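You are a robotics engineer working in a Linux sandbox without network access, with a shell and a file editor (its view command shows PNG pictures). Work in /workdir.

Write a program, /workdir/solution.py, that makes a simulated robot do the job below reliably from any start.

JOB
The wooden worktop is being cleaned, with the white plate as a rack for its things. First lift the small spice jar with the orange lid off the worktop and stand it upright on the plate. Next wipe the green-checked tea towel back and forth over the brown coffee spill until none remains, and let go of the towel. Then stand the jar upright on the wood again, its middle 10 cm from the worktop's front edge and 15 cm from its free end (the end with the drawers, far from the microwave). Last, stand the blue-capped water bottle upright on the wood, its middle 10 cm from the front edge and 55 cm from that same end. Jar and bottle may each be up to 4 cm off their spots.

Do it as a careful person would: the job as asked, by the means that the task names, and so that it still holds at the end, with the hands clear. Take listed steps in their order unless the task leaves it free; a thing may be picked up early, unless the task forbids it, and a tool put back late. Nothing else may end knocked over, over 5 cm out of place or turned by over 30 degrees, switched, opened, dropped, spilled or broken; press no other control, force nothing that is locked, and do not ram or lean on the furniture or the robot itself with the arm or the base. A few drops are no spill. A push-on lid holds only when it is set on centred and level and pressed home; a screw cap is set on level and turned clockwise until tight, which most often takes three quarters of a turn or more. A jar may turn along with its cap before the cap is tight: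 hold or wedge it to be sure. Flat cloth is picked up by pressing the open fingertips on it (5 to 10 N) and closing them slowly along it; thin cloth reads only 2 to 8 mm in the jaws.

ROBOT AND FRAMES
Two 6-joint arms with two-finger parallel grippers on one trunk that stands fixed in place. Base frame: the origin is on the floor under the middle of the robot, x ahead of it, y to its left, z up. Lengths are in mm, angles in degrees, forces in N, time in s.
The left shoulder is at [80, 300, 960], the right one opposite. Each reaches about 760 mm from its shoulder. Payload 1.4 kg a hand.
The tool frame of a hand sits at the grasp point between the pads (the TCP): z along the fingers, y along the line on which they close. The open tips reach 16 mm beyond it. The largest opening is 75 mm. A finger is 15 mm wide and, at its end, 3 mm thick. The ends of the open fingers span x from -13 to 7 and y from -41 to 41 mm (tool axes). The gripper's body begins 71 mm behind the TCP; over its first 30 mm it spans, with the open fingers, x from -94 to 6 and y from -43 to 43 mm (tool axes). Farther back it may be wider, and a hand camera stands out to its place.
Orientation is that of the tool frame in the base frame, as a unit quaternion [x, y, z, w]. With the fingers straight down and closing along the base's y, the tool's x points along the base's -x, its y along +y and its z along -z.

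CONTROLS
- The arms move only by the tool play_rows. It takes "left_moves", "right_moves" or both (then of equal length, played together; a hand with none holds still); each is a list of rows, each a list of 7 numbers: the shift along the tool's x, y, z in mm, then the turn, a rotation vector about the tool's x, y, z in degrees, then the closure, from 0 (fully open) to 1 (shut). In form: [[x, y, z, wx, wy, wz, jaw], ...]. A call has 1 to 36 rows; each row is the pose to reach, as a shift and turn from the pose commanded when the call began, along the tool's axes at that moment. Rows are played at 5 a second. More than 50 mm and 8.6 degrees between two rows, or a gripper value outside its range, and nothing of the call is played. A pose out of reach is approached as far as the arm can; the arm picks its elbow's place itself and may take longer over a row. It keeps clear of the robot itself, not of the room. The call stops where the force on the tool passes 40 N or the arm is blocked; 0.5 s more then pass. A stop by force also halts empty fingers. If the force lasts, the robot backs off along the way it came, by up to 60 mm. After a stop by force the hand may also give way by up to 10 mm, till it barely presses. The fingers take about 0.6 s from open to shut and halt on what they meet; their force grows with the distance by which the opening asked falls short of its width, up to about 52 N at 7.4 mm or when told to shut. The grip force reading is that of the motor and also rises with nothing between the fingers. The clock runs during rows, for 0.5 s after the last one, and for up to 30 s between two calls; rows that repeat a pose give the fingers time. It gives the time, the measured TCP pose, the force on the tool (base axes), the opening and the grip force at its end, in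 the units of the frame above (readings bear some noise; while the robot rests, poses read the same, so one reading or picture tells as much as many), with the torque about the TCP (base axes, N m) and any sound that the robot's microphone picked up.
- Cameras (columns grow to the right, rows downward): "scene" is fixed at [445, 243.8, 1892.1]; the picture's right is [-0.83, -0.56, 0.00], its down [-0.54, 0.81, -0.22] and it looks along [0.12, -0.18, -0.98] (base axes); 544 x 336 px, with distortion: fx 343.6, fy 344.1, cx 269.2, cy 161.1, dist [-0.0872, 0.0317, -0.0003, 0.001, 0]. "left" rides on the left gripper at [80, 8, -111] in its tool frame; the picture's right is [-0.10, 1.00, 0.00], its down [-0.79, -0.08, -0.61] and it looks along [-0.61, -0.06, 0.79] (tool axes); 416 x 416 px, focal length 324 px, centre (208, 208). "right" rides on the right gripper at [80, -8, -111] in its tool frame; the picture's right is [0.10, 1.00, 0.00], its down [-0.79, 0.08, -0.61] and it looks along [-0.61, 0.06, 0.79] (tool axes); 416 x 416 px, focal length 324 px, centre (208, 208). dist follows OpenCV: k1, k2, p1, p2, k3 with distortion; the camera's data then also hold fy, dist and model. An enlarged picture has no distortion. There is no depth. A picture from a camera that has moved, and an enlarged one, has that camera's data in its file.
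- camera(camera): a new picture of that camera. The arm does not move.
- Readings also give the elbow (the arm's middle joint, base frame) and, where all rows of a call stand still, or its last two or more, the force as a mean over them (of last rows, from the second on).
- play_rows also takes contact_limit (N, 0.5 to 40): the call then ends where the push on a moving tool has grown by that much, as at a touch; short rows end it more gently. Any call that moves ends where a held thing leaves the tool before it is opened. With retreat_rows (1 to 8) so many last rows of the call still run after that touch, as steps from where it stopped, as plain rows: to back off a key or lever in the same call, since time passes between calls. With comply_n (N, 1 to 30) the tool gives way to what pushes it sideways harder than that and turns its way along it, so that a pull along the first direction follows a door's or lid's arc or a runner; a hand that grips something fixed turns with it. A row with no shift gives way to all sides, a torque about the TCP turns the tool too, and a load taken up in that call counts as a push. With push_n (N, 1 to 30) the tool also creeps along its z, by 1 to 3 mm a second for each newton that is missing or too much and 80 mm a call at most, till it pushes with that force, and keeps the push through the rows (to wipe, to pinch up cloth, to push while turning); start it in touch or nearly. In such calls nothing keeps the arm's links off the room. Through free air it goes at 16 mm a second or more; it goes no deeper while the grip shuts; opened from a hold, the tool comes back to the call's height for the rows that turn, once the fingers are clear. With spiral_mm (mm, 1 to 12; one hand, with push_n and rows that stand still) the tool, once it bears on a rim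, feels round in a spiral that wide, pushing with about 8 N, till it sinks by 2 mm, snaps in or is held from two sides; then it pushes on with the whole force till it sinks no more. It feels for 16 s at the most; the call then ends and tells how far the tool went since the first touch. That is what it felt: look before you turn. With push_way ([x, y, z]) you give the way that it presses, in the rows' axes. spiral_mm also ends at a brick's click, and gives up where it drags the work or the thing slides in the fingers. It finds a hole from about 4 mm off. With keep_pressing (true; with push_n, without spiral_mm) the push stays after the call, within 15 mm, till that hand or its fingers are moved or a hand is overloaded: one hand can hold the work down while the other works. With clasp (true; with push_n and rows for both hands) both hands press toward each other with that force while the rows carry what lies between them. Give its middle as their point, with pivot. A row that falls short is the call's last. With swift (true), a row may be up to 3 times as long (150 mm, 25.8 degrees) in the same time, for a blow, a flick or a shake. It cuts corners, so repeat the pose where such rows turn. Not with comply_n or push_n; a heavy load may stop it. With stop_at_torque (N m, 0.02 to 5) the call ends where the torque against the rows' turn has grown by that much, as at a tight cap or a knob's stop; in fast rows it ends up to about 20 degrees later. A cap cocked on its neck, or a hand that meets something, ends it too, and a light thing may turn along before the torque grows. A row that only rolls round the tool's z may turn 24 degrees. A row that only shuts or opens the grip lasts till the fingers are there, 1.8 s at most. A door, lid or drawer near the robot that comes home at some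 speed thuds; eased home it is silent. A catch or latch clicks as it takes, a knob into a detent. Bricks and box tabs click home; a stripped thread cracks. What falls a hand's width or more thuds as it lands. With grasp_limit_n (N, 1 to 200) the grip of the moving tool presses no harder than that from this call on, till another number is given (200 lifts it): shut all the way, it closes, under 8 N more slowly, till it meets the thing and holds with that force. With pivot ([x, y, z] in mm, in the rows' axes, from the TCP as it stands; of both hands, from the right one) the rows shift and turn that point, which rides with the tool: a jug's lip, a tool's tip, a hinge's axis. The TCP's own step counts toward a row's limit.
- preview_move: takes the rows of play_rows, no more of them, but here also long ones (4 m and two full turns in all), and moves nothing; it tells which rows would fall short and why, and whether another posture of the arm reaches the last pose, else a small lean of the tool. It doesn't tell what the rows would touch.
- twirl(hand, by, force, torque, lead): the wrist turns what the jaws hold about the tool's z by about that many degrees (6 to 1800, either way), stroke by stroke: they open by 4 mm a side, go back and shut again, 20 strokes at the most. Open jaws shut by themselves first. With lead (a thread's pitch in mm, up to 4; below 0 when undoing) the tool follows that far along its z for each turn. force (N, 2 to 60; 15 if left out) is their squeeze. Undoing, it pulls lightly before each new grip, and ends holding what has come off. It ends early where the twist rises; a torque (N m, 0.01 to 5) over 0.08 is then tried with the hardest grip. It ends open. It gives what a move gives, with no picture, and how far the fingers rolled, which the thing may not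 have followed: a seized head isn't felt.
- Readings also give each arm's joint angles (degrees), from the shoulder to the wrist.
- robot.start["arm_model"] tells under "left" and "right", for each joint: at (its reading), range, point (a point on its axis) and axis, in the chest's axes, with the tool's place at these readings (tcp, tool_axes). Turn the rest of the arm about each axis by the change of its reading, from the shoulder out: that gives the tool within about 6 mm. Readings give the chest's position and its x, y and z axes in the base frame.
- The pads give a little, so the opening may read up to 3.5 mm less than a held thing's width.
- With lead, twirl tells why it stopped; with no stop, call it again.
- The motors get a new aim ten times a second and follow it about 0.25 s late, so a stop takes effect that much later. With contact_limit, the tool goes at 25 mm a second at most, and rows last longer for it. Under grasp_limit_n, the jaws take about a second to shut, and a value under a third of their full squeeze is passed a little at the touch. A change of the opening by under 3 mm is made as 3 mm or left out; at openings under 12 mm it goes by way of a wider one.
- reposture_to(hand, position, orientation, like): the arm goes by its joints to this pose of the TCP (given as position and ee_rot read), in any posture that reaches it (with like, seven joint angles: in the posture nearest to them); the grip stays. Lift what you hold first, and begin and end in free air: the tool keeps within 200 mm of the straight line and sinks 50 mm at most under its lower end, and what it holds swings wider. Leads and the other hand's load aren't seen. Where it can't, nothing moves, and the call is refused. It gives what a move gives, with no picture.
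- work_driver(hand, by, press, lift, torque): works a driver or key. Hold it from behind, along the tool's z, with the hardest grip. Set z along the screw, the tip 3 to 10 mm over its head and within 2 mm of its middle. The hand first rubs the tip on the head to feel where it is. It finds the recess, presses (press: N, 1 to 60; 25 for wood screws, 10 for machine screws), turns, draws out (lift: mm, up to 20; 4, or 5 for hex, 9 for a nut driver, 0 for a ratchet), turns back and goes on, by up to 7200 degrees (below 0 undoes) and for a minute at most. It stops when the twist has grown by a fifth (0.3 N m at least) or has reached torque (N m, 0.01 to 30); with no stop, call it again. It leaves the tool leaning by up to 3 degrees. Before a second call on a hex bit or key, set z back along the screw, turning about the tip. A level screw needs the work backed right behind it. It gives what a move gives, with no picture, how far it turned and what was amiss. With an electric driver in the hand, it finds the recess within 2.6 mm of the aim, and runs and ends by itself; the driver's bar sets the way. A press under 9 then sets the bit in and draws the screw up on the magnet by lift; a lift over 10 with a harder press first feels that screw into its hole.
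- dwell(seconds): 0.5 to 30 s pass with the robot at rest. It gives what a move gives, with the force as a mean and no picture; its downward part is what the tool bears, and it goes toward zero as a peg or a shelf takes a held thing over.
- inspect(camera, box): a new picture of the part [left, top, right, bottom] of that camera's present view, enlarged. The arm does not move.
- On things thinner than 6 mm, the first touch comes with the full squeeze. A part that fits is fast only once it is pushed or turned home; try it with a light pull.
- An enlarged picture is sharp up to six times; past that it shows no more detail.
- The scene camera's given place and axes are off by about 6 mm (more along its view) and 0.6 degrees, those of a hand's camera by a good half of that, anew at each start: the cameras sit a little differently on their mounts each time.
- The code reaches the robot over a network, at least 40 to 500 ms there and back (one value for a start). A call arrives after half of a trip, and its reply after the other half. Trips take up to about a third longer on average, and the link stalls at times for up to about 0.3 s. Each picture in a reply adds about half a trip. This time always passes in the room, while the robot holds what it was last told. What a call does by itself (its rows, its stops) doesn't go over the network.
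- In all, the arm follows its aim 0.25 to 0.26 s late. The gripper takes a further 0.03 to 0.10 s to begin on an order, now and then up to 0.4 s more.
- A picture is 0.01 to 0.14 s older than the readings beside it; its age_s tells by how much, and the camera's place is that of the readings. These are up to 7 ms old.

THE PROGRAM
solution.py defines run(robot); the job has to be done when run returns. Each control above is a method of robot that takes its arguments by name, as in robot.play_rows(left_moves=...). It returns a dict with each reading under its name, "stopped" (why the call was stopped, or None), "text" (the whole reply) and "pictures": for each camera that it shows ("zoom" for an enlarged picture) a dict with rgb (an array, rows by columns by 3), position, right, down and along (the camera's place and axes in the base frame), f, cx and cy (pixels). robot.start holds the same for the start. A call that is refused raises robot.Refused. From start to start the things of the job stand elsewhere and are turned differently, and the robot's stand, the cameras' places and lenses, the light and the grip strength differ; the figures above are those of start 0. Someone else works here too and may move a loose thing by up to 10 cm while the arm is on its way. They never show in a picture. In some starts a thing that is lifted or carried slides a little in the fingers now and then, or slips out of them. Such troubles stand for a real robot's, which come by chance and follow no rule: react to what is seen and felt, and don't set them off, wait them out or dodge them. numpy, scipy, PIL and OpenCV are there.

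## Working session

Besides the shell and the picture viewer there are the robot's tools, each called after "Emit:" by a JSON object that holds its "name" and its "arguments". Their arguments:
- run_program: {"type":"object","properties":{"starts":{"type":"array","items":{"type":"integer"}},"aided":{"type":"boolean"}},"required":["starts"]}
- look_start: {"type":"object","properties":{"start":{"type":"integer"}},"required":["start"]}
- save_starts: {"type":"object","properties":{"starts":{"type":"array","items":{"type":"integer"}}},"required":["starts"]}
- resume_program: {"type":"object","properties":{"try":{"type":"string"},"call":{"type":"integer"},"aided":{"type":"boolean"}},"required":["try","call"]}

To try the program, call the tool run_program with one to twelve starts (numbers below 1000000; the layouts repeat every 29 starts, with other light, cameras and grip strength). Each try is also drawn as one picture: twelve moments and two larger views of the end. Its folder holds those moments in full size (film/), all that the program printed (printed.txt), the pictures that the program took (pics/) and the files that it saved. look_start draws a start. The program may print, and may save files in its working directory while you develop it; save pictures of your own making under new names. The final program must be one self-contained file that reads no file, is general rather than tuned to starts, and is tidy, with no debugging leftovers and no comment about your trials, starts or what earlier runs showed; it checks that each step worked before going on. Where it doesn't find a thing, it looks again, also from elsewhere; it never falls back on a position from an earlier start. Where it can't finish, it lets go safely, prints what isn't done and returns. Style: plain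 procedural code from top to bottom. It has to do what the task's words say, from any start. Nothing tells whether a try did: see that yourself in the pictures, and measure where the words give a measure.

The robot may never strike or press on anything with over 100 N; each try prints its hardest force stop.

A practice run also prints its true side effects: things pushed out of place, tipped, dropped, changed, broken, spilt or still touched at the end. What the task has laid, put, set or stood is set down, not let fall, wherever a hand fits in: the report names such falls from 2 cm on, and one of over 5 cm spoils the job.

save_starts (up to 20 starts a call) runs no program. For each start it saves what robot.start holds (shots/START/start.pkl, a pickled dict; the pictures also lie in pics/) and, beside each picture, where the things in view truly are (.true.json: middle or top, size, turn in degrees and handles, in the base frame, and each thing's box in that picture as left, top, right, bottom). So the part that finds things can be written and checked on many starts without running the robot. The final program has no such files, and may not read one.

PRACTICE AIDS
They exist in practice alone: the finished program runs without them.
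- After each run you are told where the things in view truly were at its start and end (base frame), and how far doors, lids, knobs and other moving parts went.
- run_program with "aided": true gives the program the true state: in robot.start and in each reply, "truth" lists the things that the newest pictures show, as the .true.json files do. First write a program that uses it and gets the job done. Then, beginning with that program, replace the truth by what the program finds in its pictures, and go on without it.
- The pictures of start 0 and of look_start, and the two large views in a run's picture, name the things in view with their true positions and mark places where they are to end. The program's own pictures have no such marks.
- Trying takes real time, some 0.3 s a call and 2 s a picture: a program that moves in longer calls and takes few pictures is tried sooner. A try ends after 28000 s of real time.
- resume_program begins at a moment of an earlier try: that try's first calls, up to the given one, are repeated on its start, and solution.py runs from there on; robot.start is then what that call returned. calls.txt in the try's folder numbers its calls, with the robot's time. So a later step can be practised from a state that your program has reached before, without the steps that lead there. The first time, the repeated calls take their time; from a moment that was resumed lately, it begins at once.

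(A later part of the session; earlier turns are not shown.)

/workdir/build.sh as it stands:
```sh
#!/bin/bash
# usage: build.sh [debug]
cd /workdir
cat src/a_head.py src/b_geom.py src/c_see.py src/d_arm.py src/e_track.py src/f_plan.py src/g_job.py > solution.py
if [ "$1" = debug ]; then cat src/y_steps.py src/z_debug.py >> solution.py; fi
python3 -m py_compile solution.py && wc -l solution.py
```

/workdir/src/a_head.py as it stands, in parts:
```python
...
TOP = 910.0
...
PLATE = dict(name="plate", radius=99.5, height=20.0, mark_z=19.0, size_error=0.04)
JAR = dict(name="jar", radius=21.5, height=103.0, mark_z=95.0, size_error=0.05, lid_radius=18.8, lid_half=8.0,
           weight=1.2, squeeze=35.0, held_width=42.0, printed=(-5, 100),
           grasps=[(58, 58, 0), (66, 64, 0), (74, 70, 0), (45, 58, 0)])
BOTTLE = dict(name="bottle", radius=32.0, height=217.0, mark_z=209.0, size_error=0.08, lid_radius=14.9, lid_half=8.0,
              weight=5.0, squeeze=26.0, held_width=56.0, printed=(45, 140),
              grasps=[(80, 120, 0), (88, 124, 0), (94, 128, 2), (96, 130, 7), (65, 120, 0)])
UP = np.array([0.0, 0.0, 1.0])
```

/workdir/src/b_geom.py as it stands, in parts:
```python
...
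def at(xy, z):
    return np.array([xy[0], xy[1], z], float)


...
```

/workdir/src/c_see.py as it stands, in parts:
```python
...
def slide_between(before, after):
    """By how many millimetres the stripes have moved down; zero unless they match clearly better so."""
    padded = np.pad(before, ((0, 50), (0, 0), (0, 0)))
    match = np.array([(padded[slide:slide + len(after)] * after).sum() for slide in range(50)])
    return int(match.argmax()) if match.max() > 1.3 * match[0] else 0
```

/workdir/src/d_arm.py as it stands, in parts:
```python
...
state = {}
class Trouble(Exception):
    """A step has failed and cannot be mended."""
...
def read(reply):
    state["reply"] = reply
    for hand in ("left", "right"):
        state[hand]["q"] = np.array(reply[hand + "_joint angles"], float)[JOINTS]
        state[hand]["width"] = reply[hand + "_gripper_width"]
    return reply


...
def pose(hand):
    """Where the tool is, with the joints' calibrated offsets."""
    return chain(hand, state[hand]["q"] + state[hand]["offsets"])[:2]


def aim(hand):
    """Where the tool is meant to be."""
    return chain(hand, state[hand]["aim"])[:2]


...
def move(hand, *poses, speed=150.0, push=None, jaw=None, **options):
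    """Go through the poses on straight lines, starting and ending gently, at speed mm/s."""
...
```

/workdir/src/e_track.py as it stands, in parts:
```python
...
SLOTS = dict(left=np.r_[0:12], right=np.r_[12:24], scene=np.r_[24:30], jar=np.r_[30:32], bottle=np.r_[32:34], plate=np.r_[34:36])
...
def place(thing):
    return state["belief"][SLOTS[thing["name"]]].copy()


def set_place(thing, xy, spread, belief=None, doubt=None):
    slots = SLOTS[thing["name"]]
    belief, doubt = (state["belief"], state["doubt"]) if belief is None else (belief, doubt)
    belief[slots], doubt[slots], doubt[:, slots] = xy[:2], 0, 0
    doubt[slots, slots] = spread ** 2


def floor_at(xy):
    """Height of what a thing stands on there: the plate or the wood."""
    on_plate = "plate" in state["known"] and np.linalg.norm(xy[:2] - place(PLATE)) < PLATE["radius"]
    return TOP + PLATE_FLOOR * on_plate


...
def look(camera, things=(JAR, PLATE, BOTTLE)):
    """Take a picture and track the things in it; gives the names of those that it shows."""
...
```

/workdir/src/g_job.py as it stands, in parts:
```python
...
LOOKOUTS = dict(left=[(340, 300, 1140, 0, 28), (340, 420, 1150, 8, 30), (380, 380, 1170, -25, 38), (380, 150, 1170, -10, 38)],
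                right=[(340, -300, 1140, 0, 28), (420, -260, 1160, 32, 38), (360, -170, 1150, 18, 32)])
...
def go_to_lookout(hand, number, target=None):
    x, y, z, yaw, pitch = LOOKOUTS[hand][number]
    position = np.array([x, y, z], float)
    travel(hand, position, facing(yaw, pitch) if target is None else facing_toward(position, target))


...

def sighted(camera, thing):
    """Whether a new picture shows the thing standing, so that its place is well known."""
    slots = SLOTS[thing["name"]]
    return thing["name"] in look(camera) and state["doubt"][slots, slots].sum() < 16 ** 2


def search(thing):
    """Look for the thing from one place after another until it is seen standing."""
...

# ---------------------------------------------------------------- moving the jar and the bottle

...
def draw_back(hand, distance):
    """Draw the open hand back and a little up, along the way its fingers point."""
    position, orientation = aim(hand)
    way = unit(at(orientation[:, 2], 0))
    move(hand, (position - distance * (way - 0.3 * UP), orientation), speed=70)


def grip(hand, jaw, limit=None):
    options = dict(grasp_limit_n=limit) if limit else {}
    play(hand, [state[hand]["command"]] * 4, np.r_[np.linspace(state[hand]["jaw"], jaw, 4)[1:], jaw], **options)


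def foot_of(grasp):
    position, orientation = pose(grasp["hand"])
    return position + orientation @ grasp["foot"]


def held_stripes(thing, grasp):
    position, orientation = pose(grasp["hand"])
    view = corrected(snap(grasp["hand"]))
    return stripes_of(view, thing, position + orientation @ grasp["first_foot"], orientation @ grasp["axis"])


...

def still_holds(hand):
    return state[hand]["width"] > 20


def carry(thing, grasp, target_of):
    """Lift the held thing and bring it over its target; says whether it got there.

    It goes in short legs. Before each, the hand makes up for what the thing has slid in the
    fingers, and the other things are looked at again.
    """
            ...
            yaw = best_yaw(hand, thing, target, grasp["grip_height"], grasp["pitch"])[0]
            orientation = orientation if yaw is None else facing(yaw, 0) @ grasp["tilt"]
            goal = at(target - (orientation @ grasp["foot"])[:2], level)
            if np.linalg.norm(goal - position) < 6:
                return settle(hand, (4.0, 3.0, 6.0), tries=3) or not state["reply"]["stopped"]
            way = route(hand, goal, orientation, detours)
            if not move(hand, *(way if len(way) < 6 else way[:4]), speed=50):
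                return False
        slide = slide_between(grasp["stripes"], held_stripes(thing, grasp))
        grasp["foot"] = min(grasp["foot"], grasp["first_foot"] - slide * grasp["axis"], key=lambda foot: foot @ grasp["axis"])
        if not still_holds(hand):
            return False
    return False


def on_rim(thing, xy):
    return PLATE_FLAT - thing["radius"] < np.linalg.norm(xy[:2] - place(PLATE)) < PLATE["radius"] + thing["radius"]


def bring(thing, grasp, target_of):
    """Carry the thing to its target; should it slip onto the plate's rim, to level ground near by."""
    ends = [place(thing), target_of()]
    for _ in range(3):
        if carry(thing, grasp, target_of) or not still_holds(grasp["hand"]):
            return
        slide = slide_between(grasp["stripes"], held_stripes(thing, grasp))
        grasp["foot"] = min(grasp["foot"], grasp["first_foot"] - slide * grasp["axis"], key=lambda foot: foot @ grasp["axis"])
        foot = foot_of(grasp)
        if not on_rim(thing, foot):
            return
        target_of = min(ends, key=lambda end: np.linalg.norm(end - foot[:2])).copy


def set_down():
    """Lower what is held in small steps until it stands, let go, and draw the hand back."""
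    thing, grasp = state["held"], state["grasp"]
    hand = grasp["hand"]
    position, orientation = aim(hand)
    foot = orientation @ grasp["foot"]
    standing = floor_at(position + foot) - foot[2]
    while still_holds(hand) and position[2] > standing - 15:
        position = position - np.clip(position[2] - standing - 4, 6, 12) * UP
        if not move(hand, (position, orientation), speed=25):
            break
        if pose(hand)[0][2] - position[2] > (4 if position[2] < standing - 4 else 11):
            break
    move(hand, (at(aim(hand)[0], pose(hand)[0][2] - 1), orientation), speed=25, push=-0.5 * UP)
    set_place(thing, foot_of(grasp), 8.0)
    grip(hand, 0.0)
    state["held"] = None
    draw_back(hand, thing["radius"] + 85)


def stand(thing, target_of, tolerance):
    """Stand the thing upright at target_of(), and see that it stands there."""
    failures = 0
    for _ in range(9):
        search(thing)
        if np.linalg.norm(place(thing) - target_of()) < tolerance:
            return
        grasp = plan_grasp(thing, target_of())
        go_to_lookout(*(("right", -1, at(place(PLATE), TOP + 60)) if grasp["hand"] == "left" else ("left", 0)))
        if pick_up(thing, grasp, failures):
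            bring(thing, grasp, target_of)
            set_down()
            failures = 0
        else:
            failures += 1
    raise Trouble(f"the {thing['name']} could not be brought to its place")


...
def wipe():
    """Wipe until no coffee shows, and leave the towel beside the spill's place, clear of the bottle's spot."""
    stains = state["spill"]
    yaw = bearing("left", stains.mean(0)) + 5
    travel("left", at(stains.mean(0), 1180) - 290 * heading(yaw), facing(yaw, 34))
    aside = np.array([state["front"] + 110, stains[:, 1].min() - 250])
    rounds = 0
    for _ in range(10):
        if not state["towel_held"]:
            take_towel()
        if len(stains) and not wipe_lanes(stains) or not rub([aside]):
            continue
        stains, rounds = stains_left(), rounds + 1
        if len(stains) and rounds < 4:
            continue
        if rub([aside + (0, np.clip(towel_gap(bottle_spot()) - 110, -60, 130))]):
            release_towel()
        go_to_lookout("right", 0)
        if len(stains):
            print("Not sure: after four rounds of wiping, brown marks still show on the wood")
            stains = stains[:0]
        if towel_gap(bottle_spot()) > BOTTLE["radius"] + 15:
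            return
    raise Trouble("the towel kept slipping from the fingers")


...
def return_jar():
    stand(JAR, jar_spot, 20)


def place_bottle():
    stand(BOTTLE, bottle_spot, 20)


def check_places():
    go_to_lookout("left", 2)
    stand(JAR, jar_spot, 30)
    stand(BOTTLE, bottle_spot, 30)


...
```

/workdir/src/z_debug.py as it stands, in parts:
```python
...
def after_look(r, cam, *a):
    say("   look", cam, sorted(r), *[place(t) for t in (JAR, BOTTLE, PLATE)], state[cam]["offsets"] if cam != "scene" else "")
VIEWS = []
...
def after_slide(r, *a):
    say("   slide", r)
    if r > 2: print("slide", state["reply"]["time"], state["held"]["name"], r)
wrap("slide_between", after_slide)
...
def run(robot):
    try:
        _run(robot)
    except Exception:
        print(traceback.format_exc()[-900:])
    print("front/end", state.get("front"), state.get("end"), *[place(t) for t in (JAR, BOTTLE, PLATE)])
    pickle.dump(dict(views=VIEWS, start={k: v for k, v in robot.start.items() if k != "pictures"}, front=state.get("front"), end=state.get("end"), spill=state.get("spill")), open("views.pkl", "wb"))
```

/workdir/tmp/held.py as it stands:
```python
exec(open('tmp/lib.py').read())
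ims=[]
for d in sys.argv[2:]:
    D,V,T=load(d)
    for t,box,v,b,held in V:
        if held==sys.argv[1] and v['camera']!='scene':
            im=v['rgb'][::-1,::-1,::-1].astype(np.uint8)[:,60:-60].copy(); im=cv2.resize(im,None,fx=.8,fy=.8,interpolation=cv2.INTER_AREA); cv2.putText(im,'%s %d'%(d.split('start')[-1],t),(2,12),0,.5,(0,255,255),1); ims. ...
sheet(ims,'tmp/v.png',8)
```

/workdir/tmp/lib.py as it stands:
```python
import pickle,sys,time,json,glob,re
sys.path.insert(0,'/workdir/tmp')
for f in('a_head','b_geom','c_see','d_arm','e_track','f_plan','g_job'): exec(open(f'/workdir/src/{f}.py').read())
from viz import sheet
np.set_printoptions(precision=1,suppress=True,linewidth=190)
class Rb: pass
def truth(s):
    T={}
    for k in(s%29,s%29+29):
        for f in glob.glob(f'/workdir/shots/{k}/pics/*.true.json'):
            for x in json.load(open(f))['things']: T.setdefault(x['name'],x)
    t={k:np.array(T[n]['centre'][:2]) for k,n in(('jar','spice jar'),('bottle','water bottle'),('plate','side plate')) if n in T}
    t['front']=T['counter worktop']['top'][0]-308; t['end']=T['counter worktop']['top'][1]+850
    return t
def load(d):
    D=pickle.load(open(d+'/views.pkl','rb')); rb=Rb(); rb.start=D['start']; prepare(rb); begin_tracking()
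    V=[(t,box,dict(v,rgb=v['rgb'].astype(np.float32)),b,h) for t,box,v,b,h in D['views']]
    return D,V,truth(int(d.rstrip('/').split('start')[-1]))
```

```bash
cd /workdir; awk '/plan_grasp bottle/{f=1} f' runs/013_start20/log.txt | cut -c1-200 | grep -v "look scene" | head -90
```

```text
 247.9 > plan_grasp bottle [580.9 -21.9]
 247.9 < plan_grasp {'hand': 'left', 'yaw': -12.9, 'pitch': 80, 'grip_height': 120, 'short': 0}
 250.3    mv r True aim [ 360. -170. 1150.] err [-1.4  1.3 -0.8] [ 0.1 -0.2  0.3] F [2.0, -0.8, 2.0] w 75.1 0.1  
 250.3 > pick_up bottle {'hand': 'left', 'yaw': -12.9, 'pitch': 80, 'grip_height': 120, 'short': 0} 0
 252.5    mv l True aim [ 579.7  180.6 1090.6] err [-0.8 -3.7 -1.3] [ 0.   0.4 -0.5] F [0.3, 0.0, 1.5] w 75.1 0.1  
 252.5    look left ['bottle'] [582.5 380.5] [757.1 139.9] [735.  159.9] [-0.8  0.2  0.1  1.1 -0.9  4.3]
 254.8    mv l True aim [ 643.1  166.1 1071.1] err [-0.4 -3.4 -5.7] [ 0.1  0.7 -0.4] F [-5.6, 1.1, -1.1] w 75.1 0.1  
 254.8    look left ['bottle'] [582.4 380.3] [757.1 140. ] [735.  159.9] [-0.7  0.2  0.1  1.1 -0.9  4.3]
 256.9    mv l True aim [ 691.8  155.  1056.1] err [-1.9 -4.2 -6.8] [ 0.3  1.  -0.5] F [-7.0, 2.3, -1.2] w 75.1 0.1  
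 261.8    mv l True aim [ 691.8  155.  1056.1] err [0.8 0.8 0. ] [-0.1  0.1 -0. ] F [0.4, -0.6, 3.3] w 75.1 0.1  
 261.8    look left ['bottle'] [582.5 380.3] [757.2 140.1] [735. 160.] [-0.6  0.3  0.1  1.1 -0.8  4.5]
 263.3    mv l True aim [ 691.9  155.2 1056.1] err [ 0.9  2.2 -4. ] [-0.1  0.5  0.1] F [-3.2, 0.1, 0.7] w 75.1 0.0  
 267.3    mv l True aim [ 691.9  155.2 1056.1] err [ 0.1  1.5 -1.6] [ 0.   0.2 -0.3] F [5.7, -1.7, -0.8] w 75.1 0.1  
 267.3    look left ['bottle'] [582.4 380.3] [757.2 140.2] [735. 160.] [-0.5  0.3  0.1  1.2 -0.8  4.5]
 269.6    mv l True aim [ 757.2  140.2 1036. ] err [-1.   2.8 -6.5] [ 0.2  1.  -0.3] F [-10.7, 2.6, -1.7] w 75.1 0.0  
 274.7    mv l True aim [ 757.2  140.2 1036. ] err [-1.3 -0.3 -3.4] [-0.   0.9 -0.2] F [-2.9, 0.0, 0.1] w 75.1 0.0  
 277.1    mv l None aim [ 757.2  140.2 1036. ] err [-0.3  1.3 -3.6] [-0.1  1.1 -0.2] F [-7.8, 1.6, -0.2] w 55.1 21.8  
 277.1 < pick_up True
 277.1 > bring bottle {'hand': 'left', 'yaw': -12.9, 'pitch': 80, 'grip_height': 120, 'short': 0} 
 277.1 > carry bottle {'hand': 'left', 'yaw': -12.9, 'pitch': 80, 'grip_height': 120, 'short': 0} 
 279.9    mv l True aim [ 757.2  140.2 1065.4] err [ 1.8  1.8 11.2] [-0.7 -1.4 -0.2] F [-7.5, 1.7, -6.6] w 54.8 23.2  
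 280.9    mv l True aim [ 757.2  140.2 1065.4] err [ 0.7 -0.2  0.2] [-0.   0.   0.3] F [2.2, 0.2, -2.4] w 54.8 23.4  
 280.9    slide 4
 283.9    mv l True aim [ 698.5   86.9 1066.8] err [ 1.7 -3.2  4.7] [-0.4 -1.2 -0.1] F [-0.5, 0.6, -4.7] w 54.8 23.4  
 283.9    slide 4
 286.9    mv l True aim [ 639.8   33.3 1068.1] err [ 1.2 -3.4  5.6] [-0.4 -1.  -0.3] F [7.3, -2.8, -2.7] w 54.8 23.6  
 286.9    slide 3
 289.9    mv l True aim [ 581.   -20.5 1069.4] err [ 0.7 -3.5  5.5] [-0.7 -1.2 -0.3] F [2.2, -0.3, -5.9] w 54.8 23.3  
 289.9    slide 4
 289.9    mv l True aim [ 581.   -20.4 1069.4] err [ 0.7 -3.5  5.5] [-0.7 -1.2 -0.3] F [2.2, -0.3, -5.9] w 54.8 23.3  
 289.9 < carry True
 289.9 < bring None
 289.9 > set_down
 291.9    mv l True aim [ 581.   -20.4 1057.4] err [ 0.5 -3.4 13.4] [-1.  -1.7 -0.3] F [2.6, -0.2, -2.2] w 54.8 23.4  
 294.1    mv l True aim [ 581.   -20.4 1069.9] err [-11.6   3.7 -36.2] [ 3.6  5.9 -0.3] F [-4.3, 2.0, -4.0] w 54.8 22.7  
 295.7    mv l None aim [ 581.   -20.4 1069.9] err [ -4.8  -0.4 -17.4] [ 1.6  2.6 -0.4] F [-0.4, -0.1, -1.7] w 74.8 0.0  
 298.5    mv l True aim [ 481.8   41.5 1105. ] err [-2.1 -1.  -6.9] [ 0.6  1.1 -0.1] F [3.2, -2.3, 0.8] w 74.8 0.1  
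 298.5 < set_down None
 298.5 > search bottle
 298.5    look left [] [582.1 380. ] [556.9 -10.6] [734.5 161.3] [-0.6  0.3  0.1  1.2 -1.   4.4]
 298.5    look right ['bottle', 'jar'] [582.3 379.8] [554.   -7.6] [734.6 160.9] [-0.6 -0.1  0.1  1.5  0.1 -3.5]
 298.5 < search None
 298.5 > plan_grasp bottle [580.9 -21.9]
 298.5 < plan_grasp {'hand': 'left', 'yaw': -31.9, 'pitch': 80, 'grip_height': 120, 'short': 0}
 300.4    mv r True aim [ 360. -170. 1150.] err [-1.8  1.8  0.1] [ 0.1 -0.4  0.4] F [1.2, 0.7, 1.4] w 75.1 0.2  
 300.4 > pick_up bottle {'hand': 'left', 'yaw': -31.9, 'pitch': 80, 'grip_height': 120, 'short': 0} 0
 302.0    mv l True aim [ 399.5   88.6 1084.6] err [-2.  -0.5 -4.5] [ 0.1  0.4 -0.3] F [3.0, -1.3, 2.3] w 74.8 0.1  
 302.0    look left ['bottle'] [582.3 380. ] [553.1  -8.6] [734.6 161.2] [-0.6  0.3  0.   1.2 -0.9  4.4]
 304.3    mv l True aim [ 453.7   53.2 1065.1] err [-1.4 -1.1 -7.5] [0.6 1.  0. ] F [-1.7, 3.2, 0.0] w 74.8 0.1  
 304.3    look left ['bottle'] [582.2 379.8] [553.3  -8.9] [734.4 161.1] [-0.6  0.3  0.   1.1 -0.9  4.4]
 306.4    mv l True aim [ 496.4   26.5 1050.1] err [-1.  -0.5 -6.6] [0.5 0.9 0. ] F [-4.7, 2.7, -0.3] w 74.8 0.0  
 307.4    mv l True aim [ 496.4   26.5 1050.1] err [ 1.5  0.8 -1.7] [0.1 0.3 0.2] F [0.5, -0.3, -2.0] w 74.8 0.2  
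 307.4    look left ['bottle'] [582.1 379.8] [554.   -8.2] [734.3 160.9] [-0.5  0.2  0.1  1.  -0.8  4.5]
 308.8    mv l True aim [ 497.1   27.3 1050.1] err [ 1.7  1.1 -0.7] [-0.1  0.1  0.1] F [0.0, -0.7, -1.3] w 74.8 0.1  
 309.8    mv l True aim [ 497.1   27.3 1050.1] err [-1.  -0.4 -0.9] [-0.1  0.1 -0. ] F [4.0, -1.2, 0.2] w 74.8 0.0  
 309.8    look left ['bottle'] [582.  379.8] [553.5  -8.4] [734.3 161. ] [-0.6  0.2  0.   1.  -0.8  4.5]
 312.1    mv l True aim [ 553.5   -8.4 1030. ] err [-1.4 -1.2 -2.8] [ 0.3  0.2 -0.2] F [-3.8, 3.7, -1.4] w 74.8 0.0  
 317.3    mv l False aim [ 553.5   -8.4 1030. ] err [ 0.6  2.5 -0.9] [0.1 0.2 0.3] F [2.9, -2.0, 0.8] w 74.8 0.1  
 320.1    mv l None aim [ 553.5   -8.4 1030. ] err [ 0.   2.1 -1.7] [0.1 0.4 0.2] F [3.8, -4.0, 0.2] w 54.8 21.8  
 320.1 < pick_up True
 320.1 > bring bottle {'hand': 'left', 'yaw': -31.9, 'pitch': 80, 'grip_height': 120, 'short': 0} 
 320.1 > carry bottle {'hand': 'left', 'yaw': -31.9, 'pitch': 80, 'grip_height': 120, 'short': 0} 
 324.0    !! time: 324.0 | left_position: [559.1, -6.6, 1136.4] | left_ee_rot: [0.211, 0.667, -0.166, 0.694] | left_force: [1.5, -2.0, 1.4] | left_moment: [0.03, 0.02, 0.07] | left_gripper_width: 29.9
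 324.0    mv l False aim [ 559.5   -6.3 1129.5] err [0. 0. 0.] [0. 0. 0.] F [1.5, -2.0, 1.4] w 29.9 22.2 stopped in row 10 (left hand): the held thing left the tool; the commanded pose is now the meas
 324.0 < carry False
 324.0    slide 0
 324.0 < bring None
 324.0 > set_down
 325.7    mv l True aim [ 559.5   -6.3 1117.5] err [-0.6 -0.9 12.2] [-1.2 -1.7 -0.1] F [1.7, -1.6, 3.4] w 29.9 22.3  
 327.4    mv l True aim [ 559.5   -6.3 1128.7] err [-1.1 -1.8  0.3] [-0.3 -0.3 -0.2] F [-1.1, 0.9, 0.0] w 29.6 21.9  
 329.2    mv l None aim [ 559.5   -6.3 1128.7] err [-1.5 -1.  -3.4] [ 0.3  0.7 -0.3] F [0.0, 0.8, 0.2] w 74.8 0.1  
 332.0    mv l True aim [ 459.4   54.2 1163.8] err [-0.8  0.2 -7. ] [0.5 1.1 0. ] F [2.1, -1.1, -0.4] w 74.8 0.0  
 332.0 < set_down None
 332.0 > search bottle
 332.0    look left ['bottle'] [582.8 379.4] [567.5 -15. ] [734.5 160.4] [-0.5  0.2  0.2  1.3 -0.7  4.5]
 332.0 < search None
 335.1    mv l True aim [ 380.2  378.4 1165.5] err [-0.6 -0.5 -2.5] [-0.4  0.9  0.3] F [1.9, 1.2, 2.3] w 74.8 0.1  
 335.1 > search jar
 335.1    look left ['bottle', 'jar', 'plate'] [580.4 378.2] [561.  -12.3] [734.1 160.4] [-0.7  0.3  0.2  0.8 -1.2  5.1]
 335.1 < search None
 335.1 > search bottle
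 335.1    look left ['bottle', 'jar', 'plate'] [579.8 377.7] [560.4 -11.6] [734.2 160.1] [-0.7  0.3  0.1  0.9 -1.2  5.2]
 335.1 < search None
 337.8    mv l True aim [ 340.  300. 1140.] err [-4.3 -2.  -2.2] [-0.2  0.7 -0.3] F [4.5, 1.7, 6.1] w 74.8 0.0  
 340.4    mv r True aim [ 340. -300. 1140.] err [-0.9 -1.8 -2.4] [-0.4  0.7 -0.7] F [-3.9, 1.2, -7.0] w 75.1 0.0  
```

```bash
cd /workdir && awk '$1>288 && $1<330' runs/013_start1/log.txt | cut -c1-200; python3 tmp/held.py jar runs/013_start1; cp tmp/v.png tmp/v2.png; python3 tmp/held.py bottle runs/013_start20
```

```text
 290.8    mv l True aim [ 645.2  144.  1004.2] err [-2.4 -2.  -0. ] [ 0.   0.2 -0.6] F [-0.8, -0.3, -4.7] w 42.4 30.7  
 290.8    mv l True aim [ 645.2  144.  1004.2] err [-2.4 -2.  -0. ] [ 0.   0.2 -0.6] F [-0.8, -0.3, -4.7] w 42.4 30.7  
 290.8    slide 0
 290.8    look scene ['bottle', 'plate'] [645.2 144. ] [704.2  97.4] [681.5 116.8] 
 295.6    mv l True aim [ 609.3  210.1 1004.2] err [ 5.4 -0.9 11.5] [-0.9 -2.3 -0.2] F [5.0, -2.3, 0.4] w 40.6 29.9  
 295.6    slide 29
 299.0    mv l True aim [ 609.3  210.1 1033.2] err [-0.7  2.  -1.3] [-0.3  0.4  0.2] F [-2.8, 0.3, -4.8] w 40.6 30.1  
 299.0    mv l True aim [ 609.3  210.1 1033.2] err [-0.7  2.  -1.3] [-0.3  0.4  0.2] F [-2.8, 0.3, -4.8] w 40.6 30.1  
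 299.0    slide 28
 299.0    look scene ['bottle', 'plate'] [645.2 144.1] [704.2  97.4] [681.4 116.8] 
 303.8    mv l True aim [ 616.8  280.5 1033.2] err [-2.1  2.3  0.3] [0.  0.5 0.3] F [1.1, -1.2, -1.0] w 40.6 29.7  
 303.8    slide 29
 303.8    look scene ['bottle', 'plate'] [645.2 144.1] [704.3  97.4] [681.4 116.9] 
 308.2    mv l True aim [ 622.3  333.4 1033.2] err [-1.9  1.9 -2.3] [0.1 0.6 0. ] F [-4.8, -0.2, -3.2] w 40.6 29.9  
 308.2    slide 29
 308.2    look scene ['bottle', 'plate'] [645.3 144.1] [704.3  97.5] [681.4 116.9] 
 308.2    mv l True aim [ 622.3  333.4 1033.2] err [-1.9  1.9 -2.3] [0.1 0.6 0. ] F [-4.8, -0.2, -3.2] w 40.6 29.9  
 308.2 < carry True
 308.2 < bring None
 308.2 > set_down
 312.0    mv l True aim [ 622.3  333.4 1021.2] err [-1.5  2.9 -2. ] [0.1 0.5 0.1] F [1.0, -0.8, 0.3] w 40.6 29.9  
 314.0    mv l True aim [ 622.3  333.4 1009.2] err [-1.6  2.9 -1.8] [0.1 0.4 0.1] F [0.9, -0.8, 1.5] w 40.6 29.5  
 316.1    mv l True aim [622.3 333.4 998.2] err [-1.2  2.9 -1.1] [0.2 0.3 0.1] F [0.3, -0.1, 0.5] w 40.6 29.1  
 317.9    mv l True aim [622.3 333.4 992.2] err [1.1 3.1 2.3] [ 0.2 -0.4  0.1] F [0.4, 0.0, 2.1] w 40.6 29.3  
 319.8    mv l True aim [622.3 333.4 986.2] err [3.9 3.3 8.2] [ 0.3 -1.6  0.1] F [1.9, -0.4, 2.9] w 40.6 29.7  
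 321.7    mv l True aim [622.3 333.4 993.4] err [0.9 3.1 0.2] [ 0.2 -0.4  0.1] F [-3.3, -0.6, -1.5] w 40.6 30.0  
 323.9    mv l None aim [622.3 333.4 993.4] err [-0.2  3.  -1. ] [0.2 0.  0.1] F [-2.0, -0.1, -0.6] w 74.6 0.1  
 326.9    mv l True aim [ 516.   327.4 1025.3] err [-3.6  2.9 -4.1] [0.2 0.9 0. ] F [4.6, 0.2, 1.3] w 74.6 0.1  
 326.9 < set_down None
 326.9 > search jar
 326.9    look left ['jar'] [629.9 333.6] [705.   99.1] [682.1 118.6] [-0.6  0.5  0.1  3.2  0.4 -7.1]
 326.9 < search None
 326.9 > search bottle
 326.9    look left ['jar'] [632.4 333.6] [705.   99.1] [682.1 118.6] [-0.6  0.5  0.1  3.2  0.4 -7.1]
 326.9    look right ['bottle', 'jar'] [636.8 333.8] [704.6  99.8] [681.7 119.2] [ 0.8 -0.3  0.2  1.4  1.7 -2.7]
 326.9 < search None
 326.9 > plan_grasp bottle [625.  -64.5]
 326.9 < plan_grasp {'hand': 'left', 'yaw': -17.2, 'pitch': 80, 'grip_height': 120, 'short': 0}
```

View /workdir/tmp/v2.png

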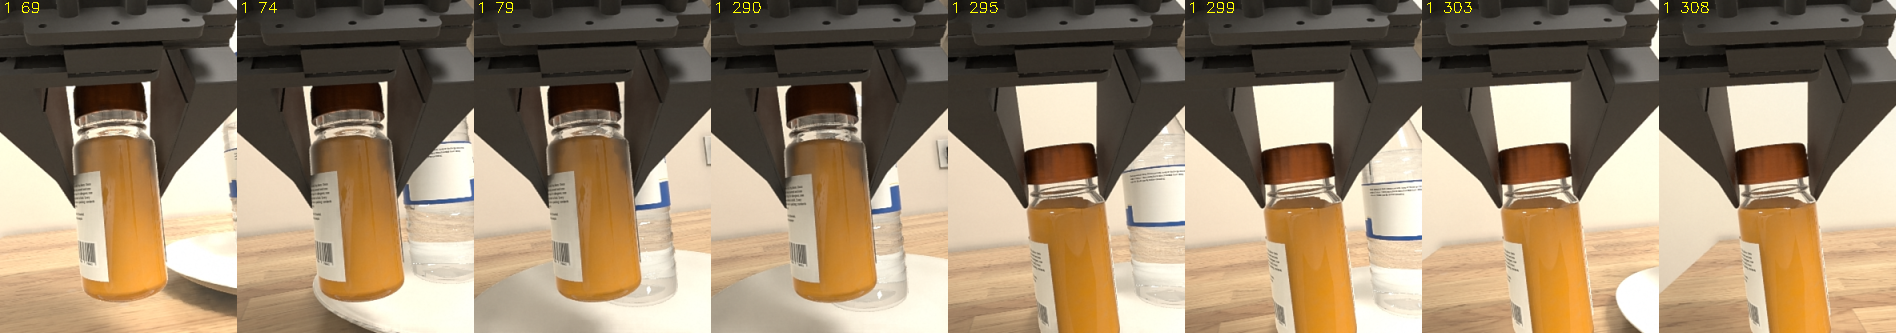

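View /workdir/runs/013_start7/film.png

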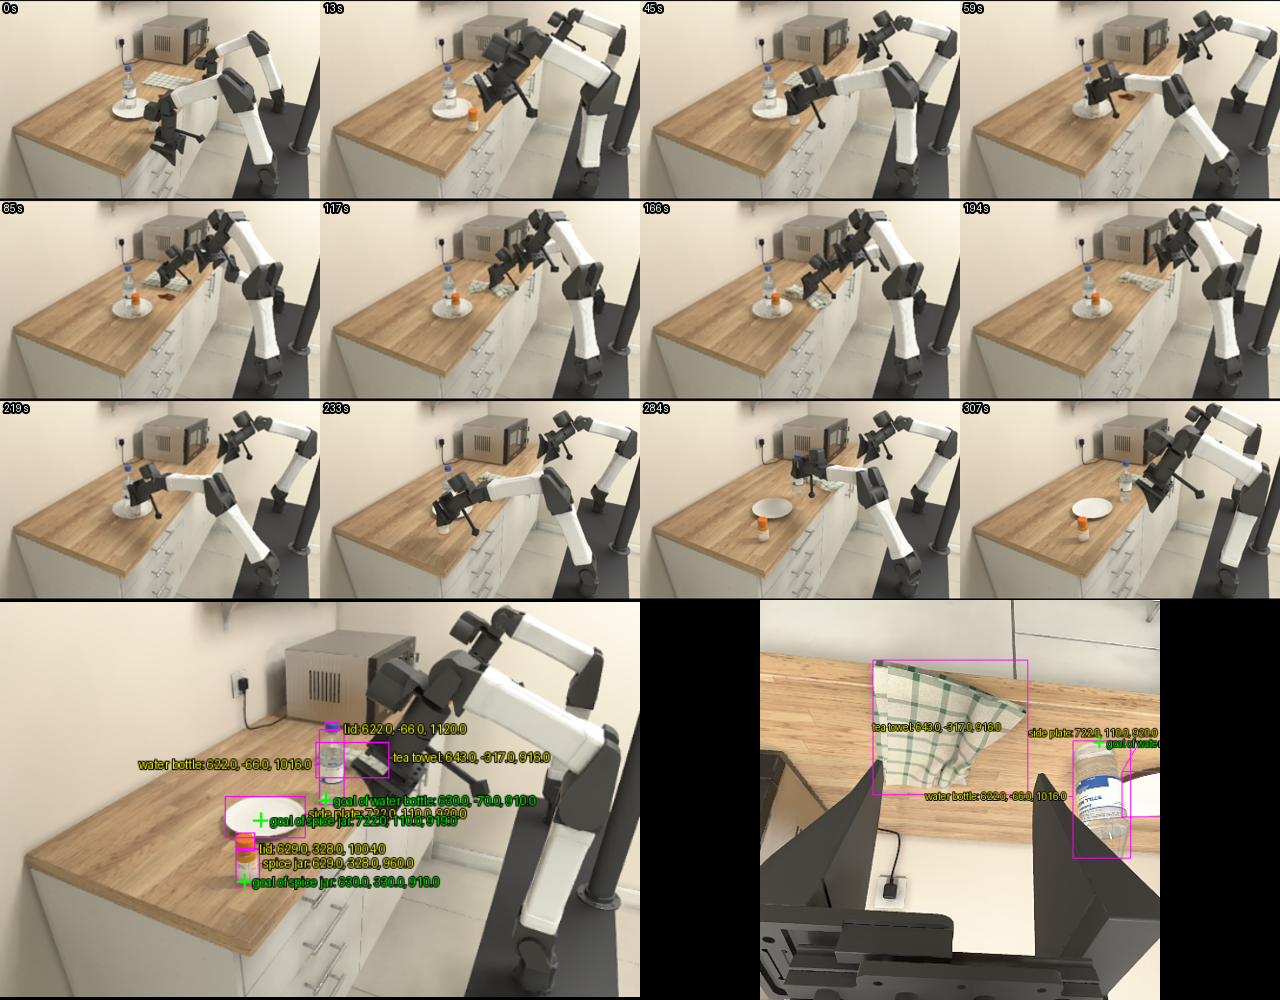

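```bash
cd /workdir && cat > tmp/downs.py <<'EOF'
import sys,re
for d in sys.argv[1:]:
    L=open(d+'/log.txt').read().split('\n'); out=None; name=None; prev=None
    for l in L:
        if '> pick_up' in l: name=l.split()[3]
        m=re.search(r'mv l \w+ aim \[(.*?)\] err \[(.*?)\] \[(.*?)\]',l)
        if m:
            a=[float(x) for x in m[1].split()]; e=[float(x) for x in m[2].split()]; prev='%d>%.0f'%(a[2],a[2]+e[2])
            if out is not None: out.append(prev)
        if '< pick_up True' in l: g=prev
        if '> set_down' in l: out=[prev,'|']
        if '< set_down' in l: print(d[-7:],name,'grip',g,'::',' '.join(out[:-1])); out=None
EOF
python3 tmp/downs.py runs/013_start*; grep -h "towel_gap\|stains_left" runs/013_start*/log.txt | grep "<" | cut -c1-60 | paste - - - 
```

```text
_start1 jar grip 968>964 :: 1003>1002 | 991>990 979>976 973>972 967>971 961>971 970>971 970>970
_start1 jar grip 974>971 :: 1033>1031 | 1021>1019 1009>1007 998>997 992>994 986>994 993>994 993>992
_start1 bottle grip 1036>1036 :: 1068>1070 | 1056>1063 1044>1049 1034>1043 1028>1039 1022>1038 1037>1034 1037>1033
start14 jar grip 968>968 :: 1006>1006 | 994>992 982>982 976>976 970>975 964>976 975>975 975>971
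start14 jar grip 974>977 :: 1009>1007 | 997>1002 985>986 974>974 968>971 962>971 970>971 970>969
start14 bottle grip 1036>1035 :: 1069>1072 | 1057>1065 1045>1054 1034>1045 1044>1030 1044>1030
start20 jar grip 968>967 :: 1006>1006 | 994>983 982>978 976>977 970>977 964>977 976>976 976>980
start20 jar grip 974>977 :: 1009>1005 | 997>998 985>987 974>975 968>970 962>970 969>970 969>968
start20 bottle grip 1036>1032 :: 1069>1075 | 1057>1071 1069>1034 1069>1052
start20 bottle grip 1030>1028 :: 1129>1130 | 1117>1130 1128>1129 1128>1125
_start4 jar grip 968>967 :: 1005>1004 | 993>994 981>979 975>977 969>977 963>976 975>975 975>979
_start4 jar grip 974>973 :: 1006>1001 | 994>991 982>980 971>974 965>967 959>967 965>966 965>965
_start4 bottle grip 1036>1036 :: 1068>1071 | 1056>1066 1044>1054 1033>1050 1048>1032 1048>1037
_start5 jar grip 968>972 :: 1010>1008 | 998>996 986>983 980>978 974>979 968>978 977>978 977>973
_start5 jar grip 974>976 :: 1008>1006 | 996>996 984>986 973>974 967>971 961>971 970>971 970>969
_start5 bottle grip 1036>1035 :: 1067>1071 | 1055>1064 1043>1052 1032>1043 1026>1035 1020>1032 1031>1030 1031>1030
_start6 jar grip 974>974 :: 1013>1013 | 1001>994 989>986 983>986 977>986 971>984 983>985 983>986
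_start6 jar grip 980>982 :: 1014>1011 | 1002>1004 990>995 979>980 973>974 967>974 972>974 972>969
_start6 bottle grip 1044>1043 :: 1081>1084 | 1069>1080 1079>1036 1079>1054
_start7 jar grip 968>969 :: 1007>1006 | 995>985 983>978 977>978 971>978 965>978 977>977 977>978
_start7 jar grip 974>971 :: 1004>999 | 992>989 980>979 969>969 963>965 957>964 963>964 963>964
_start7 bottle grip 1036>1035 :: 1068>1072 | 1056>1061 1044>1052 1033>1047 1045>1031 1045>1034
_start8 jar grip 968>970 :: 1008>1004 | 996>989 984>983 978>982 972>981 966>980 979>980 979>981
_start8 jar grip 974>974 :: 1009>1005 | 997>995 985>985 974>975 968>970 962>966 956>966 965>966 965>963
_start8 bottle grip 1040>1040 :: 1075>1081 | 1063>1077 1076>1038 1076>1060
 227.2 < stains_left []	 227.2 < towel_gap 104.10916962710682	 249.2 < towel_gap 109.38080567237196
 201.7 < stains_left []	 201.7 < towel_gap 115.43407222586899	 216.6 < towel_gap 124.82553453653797
 182.7 < stains_left []	 182.7 < towel_gap 126.13070407286105	 199.6 < towel_gap 125.17348143611943
 203.8 < stains_left []	 203.8 < towel_gap 119.7094120669444	 220.7 < towel_gap 116.95623755429355
 173.1 < stains_left []	 173.1 < towel_gap 149.59713287986037	 185.3 < towel_gap 153.70481481069038
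 214.9 < stains_left []	 214.9 < towel_gap 123.84281691767653	 232.7 < towel_gap 122.26846388224989
 181.8 < stains_left []	 181.8 < towel_gap 223.37174382855494	 194.2 < towel_gap 151.74239920487742
 186.3 < stains_left []	 186.3 < towel_gap 129.03966067471728	 200.9 < towel_gap 133.76150310753016
```

```bash
cd /workdir && python3 - <<'EOF'
s=open('src/g_job.py').read()
old=s[s.index('def sighted('):s.index('# ---------------------------------------------------------------- moving the jar')]
new='''def sighted(cameras, thing):
    """Whether new pictures show the thing standing, so that its place is well known."""
    slots = SLOTS[thing["name"]]
    return sum(thing["name"] in look(camera) for camera in cameras) > 0 and state["doubt"][slots, slots].sum() < 13 ** 2


def search(thing):
    """Look for the thing from one place after another until it is seen standing."""
    if sighted(("scene", "left", "right"), thing):
        return
    for forget in (False, True):
        if forget:
            state["known"].discard(thing["name"])
        for hand in ("left", "right"):
            for number in range(len(LOOKOUTS[hand]))[::-1]:
                go_to_lookout(hand, number, None if forget else at(place(thing), TOP + thing["mark_z"]))
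                if sighted((hand, "scene"), thing):
                    return
    raise Trouble(f"the {thing['name']} is not seen standing anywhere")


'''
s=s.replace(old,new)
s=s.replace('''def still_holds(hand):
    return state[hand]["width"] > 20
''','''def still_holds(hand):
    return state[hand]["width"] > 20


def follow_slide(thing, grasp):
    """See how far the held thing has slid down in the fingers, and move its foot with it."""
    slide = slide_between(grasp["stripes"], held_stripes(thing, grasp))
    grasp["foot"] = min(grasp["foot"], grasp["first_foot"] - slide * grasp["axis"], key=lambda foot: foot @ grasp["axis"])
''')
s=s.replace('''        slide = slide_between(grasp["stripes"], held_stripes(thing, grasp))
        grasp["foot"] = min(grasp["foot"], grasp["first_foot"] - slide * grasp["axis"], key=lambda foot: foot @ grasp["axis"])
        if not still_holds(hand):''','''        follow_slide(thing, grasp)
        if not still_holds(hand):''')
old=s[s.index('def bring('):s.index('def stand(')]
new='''def bring(thing, grasp, target_of):
    """Carry the thing to its target; should it slip onto the plate's rim, to level ground near by."""
    ends = [place(thing), target_of()]
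    for _ in range(3):
        if carry(thing, grasp, target_of) or not still_holds(grasp["hand"]):
            return
        foot = foot_of(grasp)
        rests_on = TOP + PLATE["height"] - 5 if on_rim(thing, foot) else floor_at(foot)
        grasp["foot"] = grasp["foot"] - max(foot[2] - rests_on, 0) * grasp["axis"]
        if not on_rim(thing, foot):
            return
        target_of = min(ends, key=lambda end: np.linalg.norm(end - foot[:2])).copy


def set_down():
    """Lower what is held step by step until it sinks no more, let go, and draw the hand back."""
    thing, grasp = state["held"], state["grasp"]
    hand = grasp["hand"]
    for number in range(14):
        foot, (position, orientation) = foot_of(grasp), aim(hand)
        step = np.clip(foot[2] - floor_at(foot) - 6, 5, 12)
        if not still_holds(hand) or not move(hand, (position - step * UP, orientation), speed=25):
            break
        if number > 0 and foot[2] - foot_of(grasp)[2] < 0.35 * step:
            break
    move(hand, (at(aim(hand)[0], pose(hand)[0][2] - 1), aim(hand)[1]), speed=25, push=-0.5 * UP)
    set_place(thing, foot_of(grasp), 20.0)
    grip(hand, 0.0)
    state["held"] = None
    draw_back(hand, thing["radius"] + 85)


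'''
s=s.replace(old,new)
s=s.replace('aside = np.array([state["front"] + 110,','aside = np.array([state["front"] + 135,')
s=s.replace('stand(JAR, jar_spot, 20)','stand(JAR, jar_spot, 18)').replace('stand(BOTTLE, bottle_spot, 20)','stand(BOTTLE, bottle_spot, 18)').replace('jar_spot, 30)','jar_spot, 25)').replace('bottle_spot, 30)','bottle_spot, 25)')
open('src/g_job.py','w').write(s)
s=open('src/z_debug.py').read()
s=s.replace('''    if r > 2: print("slide", state["reply"]["time"], state["held"]["name"], r)''','''    if abs(r - state["grasp"].get("said", 0)) > 4: print("slide", state["reply"]["time"], state["held"]["name"], r); state["grasp"]["said"] = r''')
s=s.replace('''*[place(t) for t in (JAR, BOTTLE, PLATE)], state[cam]''','''*[place(t) for t in (JAR, BOTTLE, PLATE)], np.sqrt(np.diag(state["doubt"])[30:36].reshape(3, 2).sum(1)), state[cam]''')
s=s.replace('''print("front/end", state.get("front"), state.get("end"),''','''print("front/end", np.array([state.get("front", 0), state.get("end", 0)]),''')
open('src/z_debug.py','w').write(s)
EOF
./build.sh debug
cat > tmp/moved.py <<'EOF'
exec(open('tmp/lib.py').read())
for d in sys.argv[1:]:
    D,V,T=load(d); b=[b for t,box,v,b,h in V if h][0] if any(v[4] for v in V) else V[-1][3]
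    print(d[-12:],'jar',b[30:32]-T['jar'],'bottle',b[32:34]-T['bottle'],'plate',b[34:36]-T['plate'],'edges',np.array([D['front']-T['front'],D['end']-T['end']]),'L',b[:6],'R',b[12:18])
EOF
python3 tmp/moved.py runs/013_start*
```

```text
1288 solution.py
s/013_start1 jar [-8.7  8. ] bottle [-8.9  8.6] plate [-6.4  7.2] edges [-5.   5.5] L [-0.4  0.2  0.3  3.2  0.6 -6.4] R [ 0.8 -0.3  0.1  1.4  1.8 -2.8]
/013_start14 jar [-11.9   2.5] bottle [-13.6   2.9] plate [-8.8  1.4] edges [-10.2   0.7] L [-0.7 -0.1  1.1  3.6 -0.   1.7] R [-0.4 -0.5 -0.   2.3 -0.4  1.7]
/013_start20 jar [-1.4  0.1] bottle [-1.7  0.4] plate [1.8 0.1] edges [ 0.9 -1.9] L [-0.8 -0.4  0.6  0.9 -0.8  4.4] R [-0.4 -0.2  0.1  1.6  0.1 -3.4]
s/013_start4 jar [8.2 0.7] bottle [10.2  1.7] plate [12.8  1.2] edges [9.6 2.1] L [-0.7 -0.3  0.3 -1.5 -1.5  2.4] R [-0.5 -0.   0.   0.3 -0.1 -0.5]
s/013_start5 jar [17.4  0.9] bottle [16.1  0.3] plate [21.5 -0.4] edges [13.2  0.4] L [-1.1 -0.3 -0.  -4.3 -1.2  4.4] R [-1.7 -0.1 -0.2 -0.5 -1.4 -0.2]
s/013_start6 jar [-6.7  4.2] bottle [-5.8  4.5] plate [-4.   4.3] edges [-0.8  6.6] L [-0.6  0.5  0.4  2.9 -0.5 -0.1] R [-0.1 -0.6 -0.2  0.8 -0.7 -2.6]
s/013_start7 jar [1.9 0. ] bottle [ 1.1 -2.3] plate [ 4.5 -2.7] edges [ 2.2 -1.4] L [-0.3 -0.3  0.6 -0.  -0.2 -0.7] R [-1.3  0.   0.3  1.9 -1.6 -1.3]
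s/013_start8 jar [-7.2  3.9] bottle [-8.9  4.3] plate [-6.   3.9] edges [-3.9  3.3] L [-0.3  0.2  0.5  3.3  0.6  1.2] R [ 1.  -1.1 -0.6 -0.8  1.4 -1.9]
```

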